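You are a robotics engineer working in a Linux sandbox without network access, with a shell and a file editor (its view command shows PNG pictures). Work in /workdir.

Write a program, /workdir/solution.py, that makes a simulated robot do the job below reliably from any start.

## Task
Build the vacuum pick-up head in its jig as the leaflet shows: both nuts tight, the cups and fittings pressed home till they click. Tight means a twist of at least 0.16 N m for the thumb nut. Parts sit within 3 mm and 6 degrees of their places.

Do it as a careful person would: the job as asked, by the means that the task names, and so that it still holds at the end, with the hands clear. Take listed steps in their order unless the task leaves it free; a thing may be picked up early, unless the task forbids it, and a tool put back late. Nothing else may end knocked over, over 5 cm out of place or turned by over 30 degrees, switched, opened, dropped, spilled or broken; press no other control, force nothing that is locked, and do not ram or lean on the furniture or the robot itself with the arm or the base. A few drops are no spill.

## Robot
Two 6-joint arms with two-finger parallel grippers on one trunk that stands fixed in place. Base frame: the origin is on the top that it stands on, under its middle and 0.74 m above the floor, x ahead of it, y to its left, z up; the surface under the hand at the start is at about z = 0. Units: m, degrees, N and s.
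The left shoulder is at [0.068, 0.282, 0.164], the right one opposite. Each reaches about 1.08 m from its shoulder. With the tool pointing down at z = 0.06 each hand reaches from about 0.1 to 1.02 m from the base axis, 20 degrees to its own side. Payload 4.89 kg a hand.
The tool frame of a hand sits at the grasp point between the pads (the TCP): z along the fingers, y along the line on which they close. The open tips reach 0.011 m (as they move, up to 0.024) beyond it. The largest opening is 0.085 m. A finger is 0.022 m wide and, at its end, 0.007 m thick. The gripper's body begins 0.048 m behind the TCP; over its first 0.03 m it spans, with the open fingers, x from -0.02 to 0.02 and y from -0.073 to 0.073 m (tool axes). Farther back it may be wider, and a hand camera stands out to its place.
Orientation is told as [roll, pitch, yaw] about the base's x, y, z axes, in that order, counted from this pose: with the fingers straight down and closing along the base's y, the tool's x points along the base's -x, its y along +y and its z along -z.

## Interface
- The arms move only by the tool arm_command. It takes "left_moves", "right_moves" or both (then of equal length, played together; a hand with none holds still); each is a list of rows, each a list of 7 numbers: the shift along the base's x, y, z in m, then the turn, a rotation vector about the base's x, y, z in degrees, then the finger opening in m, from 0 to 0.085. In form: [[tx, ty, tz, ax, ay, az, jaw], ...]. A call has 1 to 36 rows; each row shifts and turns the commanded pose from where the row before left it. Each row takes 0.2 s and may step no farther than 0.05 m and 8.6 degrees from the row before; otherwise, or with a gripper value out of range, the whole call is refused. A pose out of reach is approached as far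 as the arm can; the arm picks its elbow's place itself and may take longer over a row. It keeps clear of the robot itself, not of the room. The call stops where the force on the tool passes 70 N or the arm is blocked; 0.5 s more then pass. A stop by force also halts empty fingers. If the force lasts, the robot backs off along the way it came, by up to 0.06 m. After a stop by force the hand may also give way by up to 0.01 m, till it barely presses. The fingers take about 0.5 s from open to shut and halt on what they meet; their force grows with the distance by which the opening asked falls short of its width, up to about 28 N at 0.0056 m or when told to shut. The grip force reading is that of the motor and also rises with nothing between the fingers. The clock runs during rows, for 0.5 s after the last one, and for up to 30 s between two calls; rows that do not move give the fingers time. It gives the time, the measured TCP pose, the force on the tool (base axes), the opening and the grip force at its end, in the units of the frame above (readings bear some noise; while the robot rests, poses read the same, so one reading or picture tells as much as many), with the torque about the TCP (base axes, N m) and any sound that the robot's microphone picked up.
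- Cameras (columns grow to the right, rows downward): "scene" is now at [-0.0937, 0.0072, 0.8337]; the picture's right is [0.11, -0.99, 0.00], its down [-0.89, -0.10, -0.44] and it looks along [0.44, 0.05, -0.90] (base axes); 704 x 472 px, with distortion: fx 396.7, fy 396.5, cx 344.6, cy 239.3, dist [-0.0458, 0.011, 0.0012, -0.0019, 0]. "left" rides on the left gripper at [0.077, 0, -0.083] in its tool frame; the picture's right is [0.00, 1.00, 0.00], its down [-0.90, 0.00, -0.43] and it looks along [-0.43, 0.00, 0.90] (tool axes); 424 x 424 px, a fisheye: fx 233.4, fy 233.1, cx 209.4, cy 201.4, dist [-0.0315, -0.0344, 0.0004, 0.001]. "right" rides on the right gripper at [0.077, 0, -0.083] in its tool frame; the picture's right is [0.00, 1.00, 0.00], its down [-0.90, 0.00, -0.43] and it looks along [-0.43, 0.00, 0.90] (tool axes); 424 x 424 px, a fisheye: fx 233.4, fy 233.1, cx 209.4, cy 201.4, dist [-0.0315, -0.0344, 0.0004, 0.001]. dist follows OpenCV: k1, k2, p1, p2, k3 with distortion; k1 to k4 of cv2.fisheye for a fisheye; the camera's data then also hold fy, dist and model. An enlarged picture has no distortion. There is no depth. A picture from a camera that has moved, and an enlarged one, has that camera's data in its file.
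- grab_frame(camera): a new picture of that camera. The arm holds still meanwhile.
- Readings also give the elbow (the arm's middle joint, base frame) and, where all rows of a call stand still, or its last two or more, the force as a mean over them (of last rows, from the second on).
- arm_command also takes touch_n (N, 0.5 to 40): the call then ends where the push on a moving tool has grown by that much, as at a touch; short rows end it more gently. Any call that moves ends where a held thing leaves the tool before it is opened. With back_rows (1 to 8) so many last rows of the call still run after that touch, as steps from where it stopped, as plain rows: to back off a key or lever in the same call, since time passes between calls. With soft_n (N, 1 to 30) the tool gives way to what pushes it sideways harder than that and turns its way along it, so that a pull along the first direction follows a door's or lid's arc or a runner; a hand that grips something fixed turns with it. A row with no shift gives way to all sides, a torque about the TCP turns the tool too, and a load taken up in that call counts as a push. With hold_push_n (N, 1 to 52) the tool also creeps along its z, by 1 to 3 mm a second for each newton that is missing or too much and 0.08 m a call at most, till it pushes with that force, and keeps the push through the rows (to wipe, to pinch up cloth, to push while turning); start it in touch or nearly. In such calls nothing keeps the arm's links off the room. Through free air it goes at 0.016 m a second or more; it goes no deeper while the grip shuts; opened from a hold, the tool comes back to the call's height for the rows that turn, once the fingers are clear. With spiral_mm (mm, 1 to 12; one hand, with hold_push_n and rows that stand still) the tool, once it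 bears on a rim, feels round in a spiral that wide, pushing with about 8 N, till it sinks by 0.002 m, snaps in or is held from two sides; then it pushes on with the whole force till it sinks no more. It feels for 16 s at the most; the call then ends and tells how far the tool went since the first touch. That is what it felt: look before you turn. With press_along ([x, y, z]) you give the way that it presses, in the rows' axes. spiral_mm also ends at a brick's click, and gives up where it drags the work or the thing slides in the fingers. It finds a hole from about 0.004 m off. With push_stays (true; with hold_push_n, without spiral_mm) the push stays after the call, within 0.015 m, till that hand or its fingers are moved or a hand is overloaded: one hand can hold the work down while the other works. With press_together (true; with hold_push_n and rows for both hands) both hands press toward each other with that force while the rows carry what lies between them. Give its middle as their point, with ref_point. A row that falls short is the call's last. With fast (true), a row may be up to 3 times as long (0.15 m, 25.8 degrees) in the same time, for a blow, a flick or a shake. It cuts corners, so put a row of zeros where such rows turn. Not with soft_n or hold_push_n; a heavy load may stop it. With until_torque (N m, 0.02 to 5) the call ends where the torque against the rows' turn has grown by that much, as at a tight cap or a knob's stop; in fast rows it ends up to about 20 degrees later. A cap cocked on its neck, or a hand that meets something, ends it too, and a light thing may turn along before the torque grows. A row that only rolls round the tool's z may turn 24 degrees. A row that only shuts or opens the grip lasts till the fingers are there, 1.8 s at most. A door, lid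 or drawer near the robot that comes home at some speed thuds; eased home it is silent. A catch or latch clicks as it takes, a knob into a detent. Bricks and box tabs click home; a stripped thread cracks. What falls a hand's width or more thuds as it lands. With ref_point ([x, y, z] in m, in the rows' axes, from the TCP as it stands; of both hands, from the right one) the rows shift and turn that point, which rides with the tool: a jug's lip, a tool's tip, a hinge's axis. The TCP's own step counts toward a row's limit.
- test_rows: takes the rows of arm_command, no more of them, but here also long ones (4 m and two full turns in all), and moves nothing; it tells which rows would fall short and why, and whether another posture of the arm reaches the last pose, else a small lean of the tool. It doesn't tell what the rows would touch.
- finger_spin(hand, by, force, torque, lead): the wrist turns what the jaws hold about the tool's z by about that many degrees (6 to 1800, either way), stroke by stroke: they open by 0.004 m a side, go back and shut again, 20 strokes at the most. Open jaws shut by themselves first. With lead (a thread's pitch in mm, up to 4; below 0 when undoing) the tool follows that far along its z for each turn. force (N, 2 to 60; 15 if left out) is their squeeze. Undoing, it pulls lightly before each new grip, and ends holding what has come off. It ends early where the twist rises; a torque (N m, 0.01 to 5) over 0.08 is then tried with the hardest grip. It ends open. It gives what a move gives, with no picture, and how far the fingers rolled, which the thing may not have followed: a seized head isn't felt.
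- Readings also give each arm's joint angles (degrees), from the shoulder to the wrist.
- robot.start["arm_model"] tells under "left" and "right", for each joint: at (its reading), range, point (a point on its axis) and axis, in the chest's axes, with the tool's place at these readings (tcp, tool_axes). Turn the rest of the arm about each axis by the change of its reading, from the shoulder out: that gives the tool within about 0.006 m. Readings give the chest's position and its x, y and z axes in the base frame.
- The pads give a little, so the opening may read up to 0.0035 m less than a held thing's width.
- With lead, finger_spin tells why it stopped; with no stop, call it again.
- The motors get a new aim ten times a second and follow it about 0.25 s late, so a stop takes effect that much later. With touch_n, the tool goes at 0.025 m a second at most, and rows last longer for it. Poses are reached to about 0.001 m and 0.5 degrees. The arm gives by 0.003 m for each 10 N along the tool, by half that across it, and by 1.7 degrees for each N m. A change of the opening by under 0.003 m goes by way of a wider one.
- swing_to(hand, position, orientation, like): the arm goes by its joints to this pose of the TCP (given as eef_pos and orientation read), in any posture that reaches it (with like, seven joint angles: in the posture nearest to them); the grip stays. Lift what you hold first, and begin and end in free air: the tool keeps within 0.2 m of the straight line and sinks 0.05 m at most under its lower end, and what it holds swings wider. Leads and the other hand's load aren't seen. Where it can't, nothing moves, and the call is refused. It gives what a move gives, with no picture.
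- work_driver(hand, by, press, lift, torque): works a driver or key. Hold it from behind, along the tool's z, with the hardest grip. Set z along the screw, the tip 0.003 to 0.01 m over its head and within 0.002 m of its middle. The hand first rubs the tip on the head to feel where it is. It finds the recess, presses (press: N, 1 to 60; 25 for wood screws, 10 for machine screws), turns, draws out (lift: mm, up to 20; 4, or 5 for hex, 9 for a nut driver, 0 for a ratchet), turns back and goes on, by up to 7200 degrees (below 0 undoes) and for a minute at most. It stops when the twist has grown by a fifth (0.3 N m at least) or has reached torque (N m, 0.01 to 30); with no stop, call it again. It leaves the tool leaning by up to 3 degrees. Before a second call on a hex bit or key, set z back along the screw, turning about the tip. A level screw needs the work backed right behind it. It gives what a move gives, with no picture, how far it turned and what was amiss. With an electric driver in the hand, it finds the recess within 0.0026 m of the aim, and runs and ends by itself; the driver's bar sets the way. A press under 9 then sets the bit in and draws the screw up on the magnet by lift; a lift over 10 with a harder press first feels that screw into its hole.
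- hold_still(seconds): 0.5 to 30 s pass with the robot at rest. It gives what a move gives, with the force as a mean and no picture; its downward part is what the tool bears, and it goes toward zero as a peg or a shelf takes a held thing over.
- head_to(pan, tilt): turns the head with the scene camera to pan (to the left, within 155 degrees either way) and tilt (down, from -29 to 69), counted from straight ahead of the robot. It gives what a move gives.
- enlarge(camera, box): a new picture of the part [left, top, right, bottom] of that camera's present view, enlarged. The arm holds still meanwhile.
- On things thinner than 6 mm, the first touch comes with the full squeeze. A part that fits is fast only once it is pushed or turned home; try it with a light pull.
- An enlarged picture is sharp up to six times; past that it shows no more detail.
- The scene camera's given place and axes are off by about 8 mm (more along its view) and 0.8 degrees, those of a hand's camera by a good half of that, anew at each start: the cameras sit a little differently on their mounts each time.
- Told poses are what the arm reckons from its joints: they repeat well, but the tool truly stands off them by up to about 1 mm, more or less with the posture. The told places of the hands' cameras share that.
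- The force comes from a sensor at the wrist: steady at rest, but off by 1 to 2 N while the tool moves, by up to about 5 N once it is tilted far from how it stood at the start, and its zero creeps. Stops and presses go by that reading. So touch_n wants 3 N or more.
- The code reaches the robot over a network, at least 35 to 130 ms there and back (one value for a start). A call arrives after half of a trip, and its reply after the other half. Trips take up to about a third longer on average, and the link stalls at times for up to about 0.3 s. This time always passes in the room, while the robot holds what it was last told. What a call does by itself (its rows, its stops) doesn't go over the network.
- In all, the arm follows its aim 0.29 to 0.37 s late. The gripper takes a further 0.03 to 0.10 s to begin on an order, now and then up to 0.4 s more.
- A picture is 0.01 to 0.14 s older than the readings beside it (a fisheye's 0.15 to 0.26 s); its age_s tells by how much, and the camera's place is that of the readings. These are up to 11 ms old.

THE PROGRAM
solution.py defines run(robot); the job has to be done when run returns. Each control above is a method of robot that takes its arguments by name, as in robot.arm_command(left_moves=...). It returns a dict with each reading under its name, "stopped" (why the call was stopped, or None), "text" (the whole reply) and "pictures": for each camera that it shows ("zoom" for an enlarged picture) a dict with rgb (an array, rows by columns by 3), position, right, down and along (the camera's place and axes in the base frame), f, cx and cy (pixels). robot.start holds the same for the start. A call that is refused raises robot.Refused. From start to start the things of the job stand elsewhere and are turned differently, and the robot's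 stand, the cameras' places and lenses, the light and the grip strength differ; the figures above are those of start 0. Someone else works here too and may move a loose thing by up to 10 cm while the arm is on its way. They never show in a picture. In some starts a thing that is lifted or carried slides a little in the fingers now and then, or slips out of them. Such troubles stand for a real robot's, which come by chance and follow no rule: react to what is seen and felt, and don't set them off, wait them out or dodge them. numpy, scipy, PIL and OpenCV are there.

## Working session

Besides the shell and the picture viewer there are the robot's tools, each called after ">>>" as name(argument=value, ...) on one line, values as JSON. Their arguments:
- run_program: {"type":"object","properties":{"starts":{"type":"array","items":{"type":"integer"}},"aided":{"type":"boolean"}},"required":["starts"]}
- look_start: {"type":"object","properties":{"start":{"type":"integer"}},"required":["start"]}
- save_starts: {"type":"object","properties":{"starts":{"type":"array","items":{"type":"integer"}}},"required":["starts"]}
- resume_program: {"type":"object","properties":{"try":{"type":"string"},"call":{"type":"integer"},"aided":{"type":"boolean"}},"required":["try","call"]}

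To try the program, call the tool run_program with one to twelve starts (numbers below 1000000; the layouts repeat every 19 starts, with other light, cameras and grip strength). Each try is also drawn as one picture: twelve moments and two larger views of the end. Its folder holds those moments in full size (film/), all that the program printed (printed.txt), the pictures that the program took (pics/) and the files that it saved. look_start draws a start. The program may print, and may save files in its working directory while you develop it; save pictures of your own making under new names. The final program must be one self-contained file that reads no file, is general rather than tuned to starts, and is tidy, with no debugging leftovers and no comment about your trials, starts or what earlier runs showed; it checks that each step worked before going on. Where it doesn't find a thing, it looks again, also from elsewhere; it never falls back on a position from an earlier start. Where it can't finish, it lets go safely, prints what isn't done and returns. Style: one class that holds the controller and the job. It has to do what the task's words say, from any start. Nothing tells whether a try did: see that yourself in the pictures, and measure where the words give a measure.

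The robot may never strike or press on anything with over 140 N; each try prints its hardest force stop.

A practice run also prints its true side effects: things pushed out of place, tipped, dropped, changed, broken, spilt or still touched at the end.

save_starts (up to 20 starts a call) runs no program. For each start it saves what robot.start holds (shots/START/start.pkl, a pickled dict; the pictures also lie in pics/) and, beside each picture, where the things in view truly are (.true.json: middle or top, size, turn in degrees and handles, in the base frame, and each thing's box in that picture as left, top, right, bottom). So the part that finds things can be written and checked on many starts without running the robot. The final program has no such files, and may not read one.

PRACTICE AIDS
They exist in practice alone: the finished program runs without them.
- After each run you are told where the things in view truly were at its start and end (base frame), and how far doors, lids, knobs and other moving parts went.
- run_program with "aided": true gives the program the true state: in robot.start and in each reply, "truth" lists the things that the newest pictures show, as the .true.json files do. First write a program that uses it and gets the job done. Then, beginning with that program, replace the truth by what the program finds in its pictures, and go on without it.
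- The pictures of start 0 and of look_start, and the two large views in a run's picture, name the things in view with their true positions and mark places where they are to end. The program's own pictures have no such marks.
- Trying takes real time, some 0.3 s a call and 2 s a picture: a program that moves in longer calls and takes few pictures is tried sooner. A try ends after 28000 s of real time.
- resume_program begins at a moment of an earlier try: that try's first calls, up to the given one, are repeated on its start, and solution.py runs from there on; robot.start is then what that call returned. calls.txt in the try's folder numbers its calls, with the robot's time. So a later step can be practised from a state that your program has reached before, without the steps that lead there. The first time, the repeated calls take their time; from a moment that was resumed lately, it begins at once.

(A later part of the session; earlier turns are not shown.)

```bash
cd /workdir; ls; wc -l main.py; cat mk.sh; sed -n 1,420p main.py
```

```text
dev
main.py
mk.sh
pics
runs
shots
solution.py
start0
1465 main.py
#!/bin/bash
cd /workdir; cat main.py dev/tail.py $@ > solution.py
"""Builds the vacuum pick-up head in its jig, in the order of the leaflet."""
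from collections import Counter
from itertools import product
from types import SimpleNamespace as Record

import cv2
import numpy as np
from scipy.optimize import least_squares
from scipy.spatial.transform import Rotation

# ---------------------------------------------------------------- the robot
SIDE = {"left": 1, "right": -1}
OTHER = {"left": "right", "right": "left"}
WRIST_OFFSET = 0.134            # how far the tool hangs beside the arm's plane
POINTING_DOWN = np.diag([-1.0, 1.0, -1.0])
CAMERA_PLACE = np.array([0.077, 0.0, -0.083])
CAMERA_AXES = Rotation.from_euler("ZX", [90, -25.48], degrees=True).as_matrix()
FINGER_HALF_WIDTH = 0.011
PAD_LENGTH = 0.0375
WIDE_OPEN = 0.085
PITCH_RANGE = (-33, 66)         # beyond these the camera or the palm comes down on the table
PATIENCE = 8                    # tries for one step of the leaflet
SWEEP = ((0.38, 0.42), (0.38, 0.21), (0.38, 0), (0.15, 0.22), (0.15, 0), (0.15, -0.22), (0.38, -0.21), (0.38, -0.42))

# ---------------------------------------------------------------- the things
# The manifold's frame: the middle of its top between the studs, x along it, y toward the ports.
BORES = (-0.06, -0.02, 0.02, 0.06)
STUDS = (-0.1, 0.1)
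PORTS = ((-0.054, "fitting"), (-0.018, "fitting"), (0.018, "sensor"), (0.054, "silencer"))
PORT_ROW = 0.029
RING_RADII = (0.011, 0.006)
COVER_SIZE = (0.224, 0.030, 0.006)
JIG_SIZE = (0.268, 0.092)
JIG_SCREW = (0.1242, 0.0375)
JIG_NEST = (0, -0.0103, 0.026)  # the manifold's place in the jig's frame
BOARD_SIZE = (0.190, 0.104)
BOARD_TOP = 0.014
BOARD_POCKETS = (0.138, 0.052)  # the span of a board's two rows of pockets
WOOD = np.array([1.0, 0.8, 0.55])

# The boxes (low corner, high corner) that things fill, in their own frames.
BOXES = {
    "manifold": [((-0.115, -0.017, -0.026), (0.115, 0.017, 0)), ((-0.072, 0.017, -0.026), (0.072, 0.041, 0))],
    "cover": [((-0.112, -0.015, 0), (0.112, 0.015, 0.006))],
    "jig": [((-0.134, -0.046, -0.008), (0.134, 0.046, 0))]
           + [((x - 0.039, -0.035, 0), (x + 0.039, 0.014, 0.010)) for x in (-0.085, 0.085)],
    "board": [((-0.095, -0.052, -BOARD_TOP), (0.095, 0.052, 0))],
    "rests": [((x - 0.009, -0.032, -0.014), (x + 0.009, 0.032, 0)) for x in (-0.08, 0.08)],
}

# Long things: height is that of the frame where the thing is laid out, window what a picture of it
# has to hold, bite the fingertips' place and width what is between them.
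LONG = {
    "jig": Record(height=0.008, window=((-0.134, -0.046, 0), (0.134, 0.046, 0))),
    "manifold": Record(height=0.026, window=((-0.065, 0.018, 0), (0.065, 0.040, 0)), bite=(0, 0.012, -0.018), width=0.058),
    "cover": Record(height=0.014, window=BOXES["cover"][0], bite=(0, 0, 0.001), width=0.030),
}

# Round parts, upright: profile and holes are (height, radius) from the foot up; painted and waist are the
# heights that have the paint and that the pads can hold; foot is the foot's height where the part is
# laid out, bite the fingertips' height on it.
STUB = [(0, 0.003), (0.001, 0.004), (0.008, 0.004)]
ROUND = {
    "buffer": Record(paint="red", foot=0.010, width=0.014, bite=0.007, painted=(0, 0.016), waist=(0.001, 0.015), holes=[],
                     profile=[(0, 0.006), (0.001, 0.007), (0.015, 0.007), (0.016, 0.006)]),
    "stem": Record(paint="brass", foot=0.010, width=0.008, bite=0.012, painted=(0, 0.035), waist=(0.012, 0.028),
                   holes=[(0.035, 0.0011)],
                   profile=[(0, 0.0062), (0.0008, 0.007), (0.005, 0.007), (0.005, 0.004), (0.028, 0.004),
                            (0.028, 0.0025), (0.0342, 0.0025), (0.035, 0.0017)]),
    "nut": Record(paint="brass", foot=0.0, width=0.022, bite=0.004, painted=(0, 0.015), waist=(0.004, 0.015),
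                  holes=[(0, 0.0033), (0.015, 0.0033)],
                  profile=[(0, 0.0075), (0.004, 0.0075), (0.004, 0.0107), (0.0145, 0.0107), (0.015, 0.010)]),
    "fitting": Record(paint="blue", foot=0.006, width=0.016, bite=0.017, painted=(0.023, 0.029), waist=(0.008, 0.023),
                      holes=[(0.029, 0.003)],
                      profile=STUB + [(0.008, 0.0075), (0.0229, 0.0075), (0.023, 0.007), (0.0284, 0.007), (0.029, 0.0064)]),
    "sensor": Record(paint="orange", foot=0.006, width=0.018, bite=0.018, painted=(0.0081, 0.030), waist=(0.008, 0.030),
                     holes=[], profile=STUB + [(0.0081, 0.009), (0.030, 0.009), (0.0301, 0.008), (0.034, 0.008),
                                               (0.034, 0.006), (0.041, 0.006)]),
    "silencer": Record(paint="white", foot=0.006, width=0.0156, bite=0.020, painted=(0.014, 0.042), waist=(0.014, 0.040),
                       holes=[], profile=STUB + [(0.008, 0.008), (0.0139, 0.008), (0.014, 0.0078), (0.0405, 0.0078),
                                                 (0.042, 0.0063)]),
    "cup": Record(paint="green", foot=0.010, width=0.0205, bite=0.008, painted=(0, 0.023), waist=(0.011, 0.023),
                  holes=[(0, 0.0042)],
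                  profile=[(0, 0.007), (0.008, 0.007), (0.0115, 0.010), (0.014, 0.008), (0.0168, 0.0101), (0.0193, 0.008),
                           (0.023, 0.0105)]),
}
for _kind, _part in ROUND.items():
    _part.length, _part.radius = np.max(_part.profile, axis=0)
    BOXES[_kind] = [((-_part.radius, -_part.radius, 0), (_part.radius, _part.radius, _part.length))]
BOARDS = (("buffer", "stem"), ("cup", "fitting", "sensor", "silencer"))

# Where a part's foot first meets its seat and where it ends, in the manifold's frame.
SEAT = {"buffer": (0, -0.0215), "stem": (0, -0.0055), "cover": (0.0295, 0), "nut": (0.015, 0.006),
        "fitting": (0, -0.008), "sensor": (0, -0.008), "silencer": (0, -0.008), "cup": (0.0295, 0.0225)}
LEAFLET = ([("manifold", 0, 0)] + [(kind, x, 0) for kind in ("buffer", "stem") for x in BORES] + [("cover", 0, 0)]
           + [("nut", x, 0) for x in STUDS] + [(kind, x, PORT_ROW) for x, kind in PORTS] + [("cup", x, 0) for x in BORES])
NUT_TORQUE = 0.25
NUT_LEAD = 1.0


class Setback(Exception):
    """A step did not go as it should."""


# ---------------------------------------------------------------- geometry
def rigid(axes=np.eye(3), place=(0, 0, 0)):
    pose = np.eye(4)
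    pose[:3, :3], pose[:3, 3] = axes, place
    return pose


def level(place, yaw=0.0, pitch=0.0):
    return rigid(Rotation.from_euler("ZY", [yaw, pitch], degrees=True).as_matrix(), place)


def tool_axes(yaw, pitch=0.0, roll=0.0):
    return Rotation.from_euler("ZYX", [yaw, pitch, roll], degrees=True).as_matrix() @ POINTING_DOWN


def tool_angles(pose):
    return Rotation.from_matrix(pose[:3, :3] @ POINTING_DOWN).as_euler("ZYX", degrees=True)


def carried(pose, points):
    return np.asarray(points) @ pose[:3, :3].T + pose[:3, 3]


def nudged(pose, change):
    """The pose shifted and turned (radians) in its own axes."""
    return pose @ rigid(Rotation.from_rotvec(change[3:]).as_matrix(), change[:3])


def raised(pose, height):
    return rigid(place=(0, 0, height)) @ pose


def lifted(tool, height):
    """A tool's pose this much higher: drawn back along its fingers if they point nearly down."""
    return rigid(place=tool[:3, 2] / tool[2, 2] * height) @ tool if tool[2, 2] < -0.9 else raised(tool, height)


def cleared(tool, floor):
    """A tool's pose over this one and no lower than the floor; a tool that lies far over is turned upright."""
    yaw, pitch, _ = tool_angles(tool)
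    return lifted(rigid(tool_axes(yaw), tool[:3, 3]) if pitch > 35 else tool, max(0, floor - tool[2, 3]))


def apart(first, second):
    """How far two poses are apart, in m and in degrees."""
    turn = Rotation.from_matrix(first[:3, :3].T @ second[:3, :3]).magnitude()
    return np.linalg.norm(first[:3, 3] - second[:3, 3]), np.degrees(turn)


def span(first, second):
    """The distance between two places as seen from above."""
    return np.hypot(first[0] - second[0], first[1] - second[1])


def wrapped(angle, period=360):
    return (angle + period / 2) % period - period / 2


def bearing(vector):
    return np.degrees(np.arctan2(vector[1], vector[0]))


def heading(angle):
    return np.array([np.cos(np.radians(angle)), np.sin(np.radians(angle)), 0.0])


def lean(pose):
    return np.degrees(np.arccos(np.clip(pose[2, 2], -1, 1)))


def grid(*axes):
    return np.array(list(product(*axes)))


def corners(low, high, margin=0.0):
    return grid(*zip(np.subtract(low, margin), np.add(high, margin)))


def circle(centre, radius, count=48, inward=False):
    """An outline: points, tangents and outward directions."""
    angles = np.arange(count) * 2 * np.pi / count
    out = np.stack([np.cos(angles), np.sin(angles), 0 * angles], 1)
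    return np.stack([np.add(centre, radius * out), np.cross([0, 0, 1], out), -out if inward else out])


def line(start, end, out, count):
    points = np.linspace(start, end, count)
    along = (points[-1] - points[0]) / np.linalg.norm(points[-1] - points[0])
    return np.stack([points, np.tile(along, (count, 1)), np.tile(out, (count, 1))])


def rectangle(length, width, z=0.0):
    x, y, corner = length / 2, width / 2, 0.003
    sides = [line((corner - x, s * y, z), (x - corner, s * y, z), (0, s, 0), 70) for s in (-1, 1)]
    return sides + [line((s * x, corner - y, z), (s * x, y - corner, z), (s, 0, 0), 24) for s in (-1, 1)]


def rims(kind, pose):
    """Points on the rims of a round part."""
    return carried(pose, np.concatenate([circle((0, 0, z), r, 16)[0] for z, r in ROUND[kind].profile]))


def boxes_of(kind, pose):
    return [(pose, low, high) for low, high in BOXES[kind]]


def gaps(points, boxes):
    """The least distance from the points to each of the boxes (pose, low corner, high corner)."""
    local = [((points - pose[:3, 3]) @ pose[:3, :3], low, high) for pose, low, high in boxes]
    return np.array([np.linalg.norm(np.maximum(np.maximum(low - p, p - high), 0), axis=-1).min() for p, low, high in local])


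def gap(points, boxes):
    return gaps(points, boxes).min(initial=1.0)


# ---------------------------------------------------------------- the gripper
def tip_reach(opening):
    """How far the fingertips stand out beyond the tool's point at this opening."""
    return np.sqrt(0.05715 ** 2 - (opening / 2 - 0.006) ** 2) - 0.03285


def grasp_pose(point, yaw, pitch, width):
    """The tool's pose that has its fingertips at this point when they close on this width."""
    axes = tool_axes(yaw, pitch)
    return rigid(axes, point - axes[:, 2] * tip_reach(width))


def finger_points(opening):
    """Points on the fingers, in the tool's frame."""
    rungs = [(0.011, 0, 0), (0.011, 0.0075, 0), (0.011, 0.0075, 0.009), (0.007, 0.012, 0.0065), (0.007, 0.015, 0.011),
             (0.011, 0.0075, 0.02), (0.007, 0.015, 0.025), (0.02, 0.02, 0.04), (0.02, 0.035, 0.04)]
    tip = tip_reach(opening)
    return np.array([[x * half, side * (opening / 2 + out), tip - back]
                     for half, out, back in rungs for x in (-1, -0.5, 0, 0.5, 1) for side in (-1, 1)])


def body_points():
    """Points on the palm, the camera and the wrist, in the tool's frame."""
    palm = grid((-0.02, 0, 0.02), np.linspace(-0.073, 0.073, 13), (-0.048, -0.063, -0.078))
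    camera = carried(rigid(CAMERA_AXES, CAMERA_PLACE), grid((-0.016, 0, 0.016), (-0.016, 0, 0.016), (0.002, -0.014, -0.03)))
    wrist = [circle((0, 0, -z), 0.04 if z < 0.2 else 0.06, 16)[0] for z in np.arange(0.09, 0.33, 0.02)]
    return np.concatenate([palm, camera, *wrist])


def gripper_boxes(tool, opening):
    """What the gripper hides from its own camera."""
    tip, inner, half = tip_reach(opening) + 0.001, opening / 2 - 0.0007, FINGER_HALF_WIDTH + 0.001
    boxes = [(tool, (-0.021, -0.075, -0.12), (0.021, 0.075, -0.03))]
    for side in (tool, tool @ level((0, 0, 0), 180)):
        boxes += [(side, (-half, inner, -0.03), (half, inner + 0.010, tip)),
                  (side, (-half, inner, -0.03), (half, inner + 0.018, tip - 0.018)),
                  (side, (-0.02, inner + 0.003, -0.03), (0.02, inner + 0.035, tip - PAD_LENGTH + 0.003))]
    return boxes


BODY = body_points()
BEYOND = (level((0.51, 0, 0), 0, 30), (0, -0.33, 0), (0.3, 0.33, 0.35))     # behind the work area, where the leaflet leans


# ---------------------------------------------------------------- pictures
def project(view, points):
    local = (np.asarray(points) - view.pose[:3, 3]) @ view.pose[:3, :3]
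    return local[..., :2] / np.maximum(local[..., 2:], 1e-3) * view.f + view.centre


def on_plane(view, pixels, z):
    flat = (np.asarray(pixels, float) - view.centre) / view.f
    rays = np.concatenate([flat, np.ones(flat.shape[:-1] + (1,))], -1) @ view.pose[:3, :3].T
    return view.pose[:3, 3] + rays * (z - view.pose[2, 3]) / rays[..., 2:]


def pixels_per_metre(view, place):
    return view.f / np.linalg.norm(place - view.pose[:3, 3])


def sampled(image, pixels):
    return cv2.remap(image.astype(np.float32), pixels[None].astype(np.float32), None, cv2.INTER_LINEAR)[0]


def fill_hull(mask, pixels, value):
    hull = cv2.convexHull(np.round(np.clip(pixels, -5e3, 5e3) * 8).astype(np.int32))
    cv2.fillConvexPoly(mask, hull, int(value), shift=3)


def hidden(view, points):
    """Which points lie behind or in one of the view's boxes."""
    covered = np.zeros(len(points), bool)
    for pose, low, high in view.boxes:
        inverse = np.linalg.inv(pose)
        eye = carried(inverse, view.pose[:3, 3])
        rays = carried(inverse, points) - eye + 1e-12
        first, second = (np.asarray(low) - eye) / rays, (np.asarray(high) - eye) / rays
        enter, leave = np.minimum(first, second).max(1), np.maximum(first, second).min(1)
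        covered |= (enter < leave) & (enter < 1) & (leave > 0)
    return covered


def paints(rgb):
    """Masks of the colours that the parts have, from a white-balanced picture."""
    red, green, blue = np.moveaxis(rgb + 4, -1, 0)
    warm, cool, bright = np.log(red / green), np.log(blue / green), rgb.max(-1)
    lit = bright > 24
    return {"red": lit & (warm > 0.75) & (cool > -0.55),
            "orange": lit & (warm > 0.56) & (cool < -0.55) & (warm > 0.45 - 0.12 * cool),
            "brass": lit & (cool < -0.72) & (warm < 0.5 - 0.12 * cool),
            "green": (bright > 14) & (warm < -0.2) & (cool < 0.0),
            "blue": lit & (cool > 0.17) & (warm < 0.02),
            "white": (np.abs(warm - 0.06) < 0.16) & (cool > -0.27) & (cool < 0.1) & (bright > 70)}


def patches(view, mask, z, smallest):
    """The patches of a mask on the table, as if they lay flat at this height; cut tells that one may go on
    beyond the picture."""
    found = []
    mask = cv2.morphologyEx(mask.astype(np.uint8), cv2.MORPH_CLOSE, np.ones((3, 3), np.uint8))
    for contour in cv2.findContours(mask, cv2.RETR_EXTERNAL, cv2.CHAIN_APPROX_NONE)[0]:
        rim = (on_plane(view, contour[:, 0], z)[:, :2] * 1000).astype(np.float32)
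        (x, y), sides, angle = cv2.minAreaRect(rim)
        area = cv2.contourArea(rim) / 1e6
        if area > smallest and -60 < x < 560 and abs(y) < 560:
            found.append(Record(place=np.array([x / 1000, y / 1000, z]), area=area, long=max(sides) / 1000,
                                short=min(sides) / 1000, angle=wrapped(angle + 90 * (sides[1] > sides[0]) + 90, 180) - 90,
                                cut=contour.min() == 0 or (contour[:, 0] == view.size - 1).any()))
    return found


# ---------------------------------------------------------------- fitting outlines to pictures
def find_edges(view, pose, outline, reach):
    """Where the outline's points lie in the picture, searched square to it within reach."""
    (points, tangents, outward), colours = outline
    world = carried(pose, points)
    pixels = project(view, world)
    along = project(view, carried(pose, points + 1e-4 * tangents)) - pixels
    normals = along[:, ::-1] * [1, -1] / np.maximum(np.linalg.norm(along, axis=1, keepdims=True), 1e-9)
    normals *= np.sign(np.sum(normals * (project(view, carried(pose, points + 1e-4 * outward)) - pixels), 1))[:, None]
    keep = ((pixels > 5) & (pixels < view.size - 6)).all(1) & ~hidden(view, world)
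    if keep.sum() < 8:
        return None
    points, pixels, normals, colours = points[keep], pixels[keep], normals[keep], colours[keep]
    scale = view.f / np.maximum((world[keep] - view.pose[:3, 3]) @ view.pose[:3, 2], 0.02)
    half = int(2 * max(reach * np.median(scale), 2.5)) + 5
    steps = np.arange(-half, half + 1) / 2
    probes = (pixels[:, None] + steps[:, None] * normals[:, None]).astype(np.float32)
    shades = cv2.remap(view.rgb, probes, None, cv2.INTER_LINEAR, borderMode=cv2.BORDER_REPLICATE)
    shades -= shades.mean(-1, keepdims=True) * (colours == "blue")[:, None, None]     # blue is too dark to go by brightness
    slope = np.linalg.norm(shades[:, 6:-4] - shades[:, 4:-6], axis=-1)
    fits = np.ones(slope.shape)
    for colour in set(colours) - {""}:
        painted = cv2.remap(view.paints[colour].astype(np.uint8), probes[colours == colour], None, cv2.INTER_NEAREST)
        fits[colours == colour] = painted[:, :-10] * (1 - 0.75 * painted[:, 10:])
    best = np.clip((slope * fits).argmax(1), 1, slope.shape[1] - 2)
    index = np.arange(len(best))
    before, peak, after = (slope[index, best + k] for k in (-1, 0, 1))
    between = np.clip(0.5 * (before - after) / np.minimum(before - 2 * peak + after, -1e-6), -1, 1)
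    found = (peak > 2.5) & (fits[index, best] > 0)
    edges = pixels + (steps[best + 5] + between / 2)[:, None] * normals
    return Record(view=view, sought=len(found), points=points[found], edges=edges[found],
                  normals=normals[found], scale=scale[found])


def fit(views, outline_of, pose, slack, reaches=(0.002, 0.001, 0.0007), mount_slack=(0,) * 6):
    """Fits a thing's pose to the edges in the views; slack (m, degrees; own axes) tells how far it
    may be off. With mount_slack the camera's mount is fitted too. Returns the pose and the share
    of its outline that the pictures confirm."""
    slack = np.array([*slack, *mount_slack]) * np.tile([1, 1, 1, *np.radians([1, 1, 1])], 2)
    free, amounts = slack > 0, np.zeros(np.count_nonzero(slack))
    eyes = [view.pose for view in views]

    def posed(amounts):
        change = np.zeros(12)
        change[free] = amounts * slack[free]
        for view, eye in zip(views, eyes):
            view.pose = nudged(eye, change[6:])
        return nudged(pose, change[:6])

    def misses(amounts):
        trial = posed(amounts)
        return np.concatenate([np.sum((project(m.view, carried(trial, m.points)) - m.edges) * m.normals, 1) / m.scale
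                               for m in matches])

    def cost(amounts):
        miss, soft = misses(amounts), reach / 4
        weight = np.sqrt(25 * len(views) / len(miss)) / 1e-4
        return np.r_[weight * soft * np.sign(miss) * np.sqrt(np.log1p((miss / soft) ** 2)), amounts]

    for reach in reaches:
        trial = posed(amounts)
        matches = [m for m in (find_edges(view, trial, outline_of(view, trial), reach) for view in views) if m]
        if sum(len(m.points) for m in matches) < 12:
            return trial, 0.0
        amounts = least_squares(cost, amounts, max_nfev=25).x
    tolerance = np.maximum(0.0004, 1.2 / np.concatenate([m.scale for m in matches]))
    share = np.sum(np.abs(misses(amounts)) < tolerance) / sum(m.sought for m in matches)
    return posed(amounts), share


def joined(pieces):
    """One outline from (piece, colour of its inner side) pairs."""
    return (np.concatenate([piece for piece, _ in pieces], 1),
            np.array([colour for piece, colour in pieces for _ in range(piece.shape[1])], str))


def ring_outline(*_):
    return joined([(circle((x, PORT_ROW, 0), radius, inward=radius < 0.01), ROUND[kind].paint)
                   for x, kind in PORTS for radius in RING_RADII])


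def cover_outline(view, pose):
    """The cover's frame is in the middle of its underside; a side that shows ends at the lower edge."""
    eye = carried(np.linalg.inv(pose), view.pose[:3, 3])
    return joined([(bottom if (eye - top[0, 0]) @ top[2, 0] > 0 else top, "blue")
                   for top, bottom in zip(rectangle(*COVER_SIZE), rectangle(*COVER_SIZE[:2]))])


def screw_outline(*_):
```

```bash
cd /workdir; sed -n 420,820p main.py
```

```text
def screw_outline(*_):
    return joined([(circle((x * JIG_SCREW[0], y * JIG_SCREW[1], 0), 0.004, 24), "") for x in (-1, 1) for y in (-1, 1)])


def jig_outline(*_):
    return joined([(piece, "") for piece in rectangle(*JIG_SIZE, -0.0004) + [screw_outline()[0]]])


def board_outline(*_):
    return joined([(piece, "") for piece in rectangle(*BOARD_SIZE)])


OUTLINES = {"jig": jig_outline, "manifold": ring_outline, "cover": cover_outline}


def silhouette(view, pose, kind):
    """The mask of a round part's paint as the view would show it."""
    part = ROUND[kind]
    mask = np.zeros(view.size[::-1], np.uint8)
    circles = [project(view, carried(pose, circle((0, 0, z), r, 32)[0])) for z, r in part.profile]
    eye = carried(np.linalg.inv(pose), view.pose[:3, 3])
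    heights = np.array(part.profile)[:, 0]
    middles = (heights[1:] + heights[:-1]) / 2
    for k in np.argsort(-np.abs(middles - eye[2])):
        fill_hull(mask, np.r_[circles[k], circles[k + 1]], part.painted[0] <= middles[k] <= part.painted[1])
    return mask


def round_outline(kind, floor=-1.0, whole=False):
    """The outline of a round part's paint above the floor; with whole, its other rims and sides too."""
    part = ROUND[kind]

    def outline(view, pose):
        eye = carried(np.linalg.inv(pose), view.pose[:3, 3])
        pieces = [circle((0, 0, z), r, int(r * 9000)) for z, r in part.profile + part.holes]
        for (z0, r0), (z1, r1) in zip(part.profile, part.profile[1:]):
            if z1 - z0 < 0.002:
                continue
            cosine = (r0 + (r1 - r0) / (z1 - z0) * (eye[2] - z0)) / max(np.hypot(*eye[:2]), 1e-6)
            for side in (-1, 1) if abs(cosine) < 0.95 else ():
                out = heading(bearing(eye) + side * np.degrees(np.arccos(cosine)))
                pieces.append(line(r0 * out + (0, 0, z0), r1 * out + (0, 0, z1), out, int((z1 - z0) * 1400)))
        shape = np.concatenate(pieces, 1)
        points, _, outward = shape
        sight = (eye - points) / np.linalg.norm(eye - points, axis=1, keepdims=True)
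        x, y, z = np.moveaxis(points + np.geomspace(0.0004, 0.04, 30)[:, None, None] * sight, -1, 0)
        in_sight = (np.hypot(x, y) > np.interp(z, *np.transpose(part.profile), 0, 0) - 1e-4).all(0)
        mask = silhouette(view, pose, kind)
        depth = cv2.distanceTransform(mask, cv2.DIST_L2, 3) + cv2.distanceTransform(1 - mask, cv2.DIST_L2, 3)
        world = carried(pose, points)
        pixels = project(view, world)
        outside = project(view, carried(pose, points + 0.0004 * outward)) - pixels
        outside = pixels + 2.5 * outside / np.maximum(np.linalg.norm(outside, axis=1, keepdims=True), 1e-9)
        at, beyond = (tuple(np.clip(np.round(p), 0, view.size - 1).astype(int).T[::-1]) for p in (pixels, outside))
        painted = (points[:, 2] >= part.painted[0]) & (points[:, 2] <= part.painted[1])
        border, above = painted & (depth[at] < 1.5) & (mask[beyond] == 0), world[:, 2] > floor
        return joined([(shape[:, above & border], part.paint), (shape[:, above & in_sight & ~border & whole], "")])

    return outline


def overlap(view, pose, kind, margin=0):
    """How well a round part's paint agrees with the picture (1 at best), for shifts of up to margin pixels."""
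    mask = silhouette(view, pose, kind)
    left, top, width, height = cv2.boundingRect(mask)
    if width == 0:
        return np.zeros((2 * margin + 1,) * 2, np.float32)
    rim = max(2, int(0.002 * pixels_per_metre(view, pose[:3, 3])))
    shape = np.pad(mask[top:top + height, left:left + width], rim)
    halo = cv2.dilate(shape, np.ones((2 * rim + 1,) * 2, np.uint8)) - shape
    pattern = (shape / shape.sum() - 0.7 * halo / halo.sum()).astype(np.float32)
    paint = np.pad(view.paints[ROUND[kind].paint].astype(np.float32), margin + rim)
    return cv2.matchTemplate(paint[top:top + height + 2 * (margin + rim), left:left + width + 2 * (margin + rim)],
                             pattern, cv2.TM_CCORR)


def matched(view, pose, kind, within):
    """The pose of a round part, slid at its height to where its paint shows, and how well that agrees."""
    middle = carried(pose, (0, 0, np.mean(ROUND[kind].painted)))
    margin = int(within * pixels_per_metre(view, middle))
    _, score, _, best = cv2.minMaxLoc(overlap(view, pose, kind, margin))
    there = on_plane(view, project(view, middle) + best - margin, middle[2])
    return rigid(place=there - middle) @ pose, score


# ---------------------------------------------------------------- recognising things
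def spot_long(view, kind, z):
    """Rough poses of a long thing that lies flat with its frame at this height."""
    if kind == "jig":
        return [level(p.place, p.angle) for p in patches(view, view.paints["white"], z, 0.012)
                if 0.24 < p.long < 0.31 and 0.07 < p.short < 0.125 and p.place[0] < 0.45]
    if kind == "cover":
        return [level(p.place - (0, 0, COVER_SIZE[2]), p.angle)
                for p in patches(view, view.paints["blue"], z + COVER_SIZE[2], 0.003)
                if 0.19 < p.long < 0.26 and p.short < 0.05]
    oranges, blues = ([p.place for p in patches(view, view.paints[colour], z, 1.5e-4) if p.long < 0.03]
                      for colour in ("orange", "blue"))
    return [level((orange + far) / 2, bearing(orange - far)) @ rigid(place=(0.018, -PORT_ROW, 0))
            for orange, far in product(oranges, blues)
            if abs(span(orange, far) - 0.072) < 0.008 and any(span(near, (orange + far) / 2) < 0.004 for near in blues)]


def spot_round(view, kind):
    """Scores and rough poses of the parts of a kind that stand as they are laid out."""
    part = ROUND[kind]
    middle = np.mean(part.painted)
    found = [matched(view, rigid(place=patch.place - (0, 0, middle)), kind, 0.006)
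             for patch in patches(view, view.paints[part.paint], part.foot + middle, 4e-5)
             if patch.long < 0.06 and not patch.cut]
    return [(score, pose) for pose, score in found if score > 0.4]


def spot_board(places):
    """The pose of a board, from the places of the parts in its pockets."""
    places = [place[:2] for place in places if any(0.04 < span(place, other) < 0.058 for other in places)]
    if len(places) < 5:
        return []
    (x, y), sides, angle = cv2.minAreaRect(np.float32(places) * 1000)
    if not np.allclose(np.sort(sides)[::-1] / 1000, BOARD_POCKETS, atol=0.01):
        return []
    return [level((x / 1000, y / 1000, BOARD_TOP), angle + 90 * (sides[1] > sides[0]))]


def pose_round(views, masks, kind, place):
    """The pose of a round part that lies anyhow near a place, or None; masks show where it may be in the views."""
    part = ROUND[kind]
    steps = np.arange(-0.03, 0.031, 0.003)
    spots = grid(place[0] + steps, place[1] + steps, np.arange(0.004, 0.09, 0.003))
    votes = [sampled(cv2.GaussianBlur(np.float32(mask), (0, 0), 0.004 * pixels_per_metre(view, place)), project(view, spots))
             for view, mask in zip(views, masks)]
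    centre = spots[np.argmax(np.sqrt(np.add(votes, 0.01)).prod(0) * (1 - 12 * span(spots.T, place)))]

    coarse = [Record(pose=view.pose, f=view.f / 3, centre=(view.centre - 1) / 3, size=view.size // 3, paints={
        part.paint: cv2.resize(np.float32(view.paints[part.paint]), None, fx=1 / 3, fy=1 / 3, interpolation=cv2.INTER_AREA)})
        for view in views]
    shifts = grid(*[np.arange(-0.012, 0.0121, 0.001)] * 3)
    moves = [project(view, centre + shifts) - project(view, centre) for view in coarse]
    margin = int(np.abs(moves).max()) + 1
    trials = []
    for k, pitch in enumerate(np.degrees(np.arccos(np.linspace(1, -1, 260)))):
        pose = level(centre, 137.5 * k, pitch) @ rigid(place=(0, 0, -np.mean(part.painted)))
        scores = sum(sampled(overlap(view, pose, kind, margin), move + margin) for view, move in zip(coarse, moves))
        trials.append((scores.max(), rigid(place=shifts[scores.argmax()]) @ pose))
    picks = []
    for _, pose in sorted(trials, key=lambda trial: -trial[0]):
        if len(picks) < 10 and all(pose[:3, 2] @ other[:3, 2] < 0.9 for other in picks):
            picks.append(pose)

    best, least, slack = None, 1.15, (0.003, 0.003, 0.003, 10, 10, 0)
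    for pose in picks:
        pose, _ = fit(views, round_outline(kind), pose, slack, (0.0025, 0.0012))
        pose, share = fit(views, round_outline(kind, whole=True), pose, slack, (0.0012, 0.0007))
        score = share + np.mean([overlap(view, pose, kind)[0, 0] for view in views])
        if score > least and rims(kind, pose)[:, 2].min() > -0.003:
            best, least = pose, score
    if best is None:
        return None
    yaw, pitch = bearing(best[:3, 2]), lean(best)
    if kind == "buffer" and pitch > 90:
        yaw, pitch = yaw + 180, 180 - pitch
    pitch = 0 if pitch < 6 else 180 if pitch > 174 else pitch
    return level(carried(best, (0, 0, part.length / 2)), yaw, pitch) @ rigid(place=(0, 0, -part.length / 2))


# ---------------------------------------------------------------- ways to grip a round part
# Each gives the tool's pose, the width between the pads, the tool's pitch for setting the part down,
# whether the part can go to its seat in this grip, and a cost.
def seating_grasps(kind, pose):
    """From above, for a part that stands."""
    part = ROUND[kind]
    pitches = () if lean(pose) > 30 else (0,) if kind == "nut" else (0, -8, -15, -22)
    for yaw, pitch, higher in product(range(0, 360, 15), pitches, (0, 0.004)):
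        bite = part.bite + higher - 0.7 * FINGER_HALF_WIDTH * np.sin(np.radians(pitch))
        off_flats = kind in ("fitting", "silencer") and yaw % 60 != 30
        yield Record(tool=pose @ grasp_pose(np.array([0, 0, bite]), yaw, pitch, part.width), width=part.width,
                     rest=pitch, final=True, cost=25 * off_flats - 2 * pitch + 15000 * higher)


def turning_grasps(kind, pose):
    """By the sides with a pitched tool, to stand a lying part up or lay down one that is on its head."""
    part, axis = ROUND[kind], pose[:3, 2]
    waist = carried(pose, [(0, 0, z) for z in np.arange(*part.waist, 0.001)])
    surface, fingers = rims(kind, pose), finger_points(part.width)
    yaws = range(0, 360, 30) if abs(axis[2]) > 0.999 else (bearing(axis), bearing(axis) + 180)
    ends = [(0, 200), (-90, 400), (90, 400)] + [(180, 200)] * (kind == "buffer")
    for yaw, pitch, (end, cost) in product(yaws, (PITCH_RANGE[0], -28, -15, 0, 15, 30), ends):
        rest = pitch + wrapped(end - np.degrees(np.arctan2(axis @ heading(yaw), axis[2])))
        if not PITCH_RANGE[0] <= rest <= PITCH_RANGE[1]:
            continue
        up = tool_axes(0, rest)[2]
        for point, depth in product(waist[::3], (-0.002, 0, 0.0015, 0.004)):
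            tool = grasp_pose(point + depth * tool_axes(yaw, pitch)[:, 2], yaw, pitch, part.width)
            inverse = np.linalg.inv(tool)
            x, _, z = carried(inverse, waist).T
            hold = np.sum((np.abs(x) < FINGER_HALF_WIDTH) & (z < tip_reach(part.width)))
            if hold >= 4 and (carried(inverse, surface) @ up).min() < (fingers @ up).min() + 0.001:
                yield Record(tool=tool, width=part.width, rest=rest, final=False,
                             cost=cost - 6 * min(hold, 12) + 0.3 * (abs(pitch) + abs(rest)))


def shifting_grasps(kind, pose):
    """From above by any two sides, to take a part out of a corner."""
    surface = rims(kind, pose)
    middle = carried(pose, (0, 0, np.mean(ROUND[kind].waist)))
    for turn, ahead, depth in product(range(0, 360, 15), (0, -0.007, 0.007), (0.005, 0.002)):
        yaw = bearing(pose[:3, 2]) + turn
        across = (surface - middle) @ heading(yaw + 90)
        point = middle + ahead * heading(yaw) + (across.max() + across.min()) / 2 * heading(yaw + 90) - (0, 0, depth)
        yield Record(tool=grasp_pose(point, yaw, 0, np.ptp(across)), width=np.ptp(across), rest=0, final=False,
                     cost=500 + 2 * abs(wrapped(turn, 90)) + 3000 * (abs(ahead) - depth))


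class HeadBuilder:
    """Drives the arms and cameras and does the job."""

    def __init__(self, robot):
        self.robot = robot
        self.now = robot.start
        chest = np.array(self.now["chest position"])
        self.foot = {hand: (chest + self.now["arm_model"][hand]["point"][0]) * [1, 1, 0] for hand in SIDE}
        self.lens = dict(robot.start["pictures"])
        self.jaw = {hand: WIDE_OPEN for hand in SIDE}
        self.mount = {hand: rigid(CAMERA_AXES, CAMERA_PLACE) for hand in SIDE}
        self.scene_mount = np.eye(4)
        self.gain = {}              # each camera's white balance
        self.calibrated = set()
        self.hand = None            # the working hand; the other one is parked
        self.seen = {}              # by kind, the poses of what lies on the table
        self.astray = np.array([0.3, 0.0, 0.0])     # where the thing in work was last known to be
        self.jig = None             # the jig's pose as measured from close by
        self.manifold = None
        self.held = None            # the held thing's kind, its pose in the tool's frame and the grasp that took it
        self.origin = {}            # where the long things were first taken up
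        self.blocked = []           # tool poses at which the fingers met something
        self.clicked = False
        self.shifts = Counter()     # by step, how often its part has shifted in the fingers
        self.built = []             # the steps of the leaflet that are done

    # ------------------------------------------------------------ the arms
    def pose(self, hand=None):
        hand = hand or self.hand
        roll, pitch, yaw = self.now[hand + "_orientation"]
        return rigid(tool_axes(yaw, pitch, roll), self.now[hand + "_eef_pos"])

    def opening(self):
        return self.now[self.hand + "_grip_width"]

    def arm_bearing(self, place, hand=None):
        """The bearing of the arm's plane when its tool is at this place."""
        hand = hand or self.hand
        aside = np.degrees(np.arcsin(min(1.0, WRIST_OFFSET / span(place, self.foot[hand]))))
        return wrapped(bearing(place - self.foot[hand]) + SIDE[hand] * aside)

    def nearest_column(self, place):
        """Distance and bearing to the nearest upright part of the robot itself."""
        column = min((np.zeros(3), *self.foot.values()), key=lambda column: span(column, place))
        return span(column, place), bearing(column - place)

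    def path(self, hand, start, goal, step=0.04):
        """Poses along a straight line; the wrist turns the way that keeps it off its stops."""
        ends = np.array([tool_angles(start), tool_angles(goal)])
        for angles, pose in zip(ends, (start, goal)):
            arm = self.arm_bearing(pose[:3, 3], hand)
            angles[0] = arm + wrapped(angles[0] - arm)
        shift = goal[:3, 3] - start[:3, 3]
        count = int(max(np.linalg.norm(shift) / step, np.abs(ends[1] - ends[0]).sum() / 8)) + 1
        return [rigid(tool_axes(*(ends[0] + share * (ends[1] - ends[0]))), start[:3, 3] + share * shift)
                for share in np.arange(1, count + 1) / count]

    def way(self, start, goal, floor):
        """Poses that lead to a goal: up to the floor, away from the robot's columns, across and down."""
        def clear(pose):
            pose = cleared(pose, floor)
            distance, direction = self.nearest_column(pose[:3, 3])
            return [pose, rigid(place=-(0.2 - distance) * heading(direction)) @ pose] if distance < 0.17 else [pose]

        if span(start[:3, 3], goal[:3, 3]) < 0.01 and apart(start, goal)[1] < 15:
            return [goal]
        return clear(start) + clear(goal)[::-1] + [goal]

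    def rows(self, hand, poses):
        rows, before = [], self.pose(hand)
        for pose in poses:
            turn = Rotation.from_matrix(pose[:3, :3] @ before[:3, :3].T).as_rotvec(degrees=True)
            rows.append([float(v) for v in (*(pose[:3, 3] - before[:3, 3]), *turn, self.jaw[hand])])
            before = pose
        return rows

    def play(self, hand, poses, **options):
        rows = self.rows(hand, poses)
        for first in range(0, len(rows), 36):
            self.now = self.robot.arm_command(**{hand + "_moves": rows[first:first + 36]}, **options)
            self.clicked |= any(sound in str(self.now.get("heard")) for sound in ("snap", "click"))
            if self.now["stopped"]:
                break
        if self.held and (self.opening() < 0.003 or "left the tool" in str(self.now["stopped"])):
            self.astray, self.held = self.held_pose()[:3, 3], None
            raise Setback("it slipped out of the fingers")

    def move(self, *goals, step=0.04, **options):
        """Goes through free air by these poses and comes to rest at the last."""
        for goals in (goals, goals[-1:]):
            poses = [self.pose()]
            for goal in goals:
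                poses += self.path(self.hand, poses[-1], goal, step) + [goal]
            self.play(self.hand, poses[1:] + [goals[-1]], **options)
            distance, angle = apart(self.pose(), goals[-1])
            if distance < 0.004 and angle < 3 and not self.now["stopped"]:
                return
            if self.now["stopped"] or distance > 0.015:
                break
        raise Setback(f"the {self.hand} hand did not get to its goal ({self.now['stopped'] or 'out of reach'})")

    def go(self, goal, floor, step=0.04):
        self.move(*self.way(self.pose(), goal, floor), step=step)

    def reachable(self, goals, floor):
        """Whether the hand can go to these poses in turn."""
        poses = [self.pose()]
        for goal in goals:
            for stage in self.way(poses[-1], goal, floor):
                if max(apart(poses[-1], stage)) > 1e-4:
                    poses += self.path(self.hand, poses[-1], stage)[::-6][::-1]
        try:
            verdict = self.robot.test_rows(**{self.hand + "_moves": self.rows(self.hand, poses[1:] or poses)[:36]})
        except self.robot.Refused:
            return False
        return "fall short" not in verdict["text"]

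    def feel_to(self, goal, force, step=0.003):
        """Goes toward a pose till the tool meets this force; tells how far short it stopped."""
        self.play(self.hand, self.path(self.hand, self.pose(), goal, step), touch_n=force)
        short = self.pose()[:3, 3] - goal[:3, 3]
        if not self.now["stopped"] and np.linalg.norm(short) > 0.0015:
            self.play(self.hand, [rigid(place=short) @ self.pose()])
        return np.linalg.norm(short)

    def settle(self, goal, heights):
        """Comes down over a pose in short steps, each of which takes out what the last one missed."""
        for height in heights:
            self.move(raised(goal, height), touch_n=8)

    def set_jaw(self, opening):
        self.jaw[self.hand] = float(np.clip(opening, 0, WIDE_OPEN))
        self.play(self.hand, [self.pose()])

    def swing(self, hand, direction, radius, height):
        """Turns the whole arm about its foot, the tool pointing down and facing outward."""
        here = self.pose(hand)
        arm = self.arm_bearing(here[:3, 3], hand)
        reach = np.sqrt(max(span(here[:3, 3], self.foot[hand]) ** 2 - WRIST_OFFSET ** 2, 0))
        yaw, pitch, roll = tool_angles(here)
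        start = np.array([arm, reach, here[2, 3], wrapped(yaw - arm), pitch, roll])
        change = np.array([direction, radius, height, 0, 0, 0]) - start
        shift = np.radians(abs(change[0])) * (max(reach, radius) + 0.03) + np.hypot(*change[1:3])
        count = int(max(shift / 0.048, (abs(change[0] + change[3]) + np.abs(change[4:]).sum()) / 8)) + 1
        poses = []
        for share in np.arange(1, count + 1) / count:
            arm, reach, z, twist, pitch, roll = start + share * change
            place = self.foot[hand] + reach * heading(arm) + WRIST_OFFSET * heading(arm - 90 * SIDE[hand])
            poses.append(rigid(tool_axes(arm + twist, pitch, roll), place + [0, 0, z]))
        self.play(hand, poses)
        if self.now["stopped"]:
            raise Setback(f"the {hand} arm was stopped ({self.now['stopped']})")

    def park(self, hand):
        """Swings the arm to the back, where its shoulder and its shadow are off the work."""
        here = self.pose(hand)
        self.play(hand, self.path(hand, here, cleared(here, min(0.38, here[2, 3] + 0.12))))
        self.swing(hand, 0, 0.42, 0.40)
        self.swing(hand, 166 * SIDE[hand], 0.50, 0.45)
        self.hand = None

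    def use(self, hand):
        if hand != self.hand:
            if self.hand:
                self.park(self.hand)
            self.swing(hand, 0, 0.42, 0.40)
            self.hand = hand
            self.swing(hand, -40 * SIDE[hand], 0.44, 0.22)
        if self.built and hand not in self.calibrated:
            self.calibrate()

    def hand_for(self, place, nearest=0.42):
        """The hand for work at a place: the present one if it has room there."""
        hands = self.calibrated if self.calibrated and not self.built else SIDE
        spans = {hand: span(place, self.foot[hand]) for hand in SIDE}
        if self.hand and nearest < spans[self.hand] < 0.86:
            return self.hand
        return min(hands, key=lambda hand: (spans[hand] > 0.86, abs(spans[hand] - 0.62)))

    # ------------------------------------------------------------ the cameras
    def look(self, points, camera=None):
        """An enlarged, white-balanced view that holds these points."""
        camera = camera or self.hand
        lens = self.lens[camera]
        if camera == "scene":
            eye = rigid(np.array([lens["right"], lens["down"], lens["along"]]).T, lens["position"])
        else:
            eye = self.pose() @ self.mount[camera]
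        flat = project(Record(pose=eye, f=1.0, centre=0.0), points)
```

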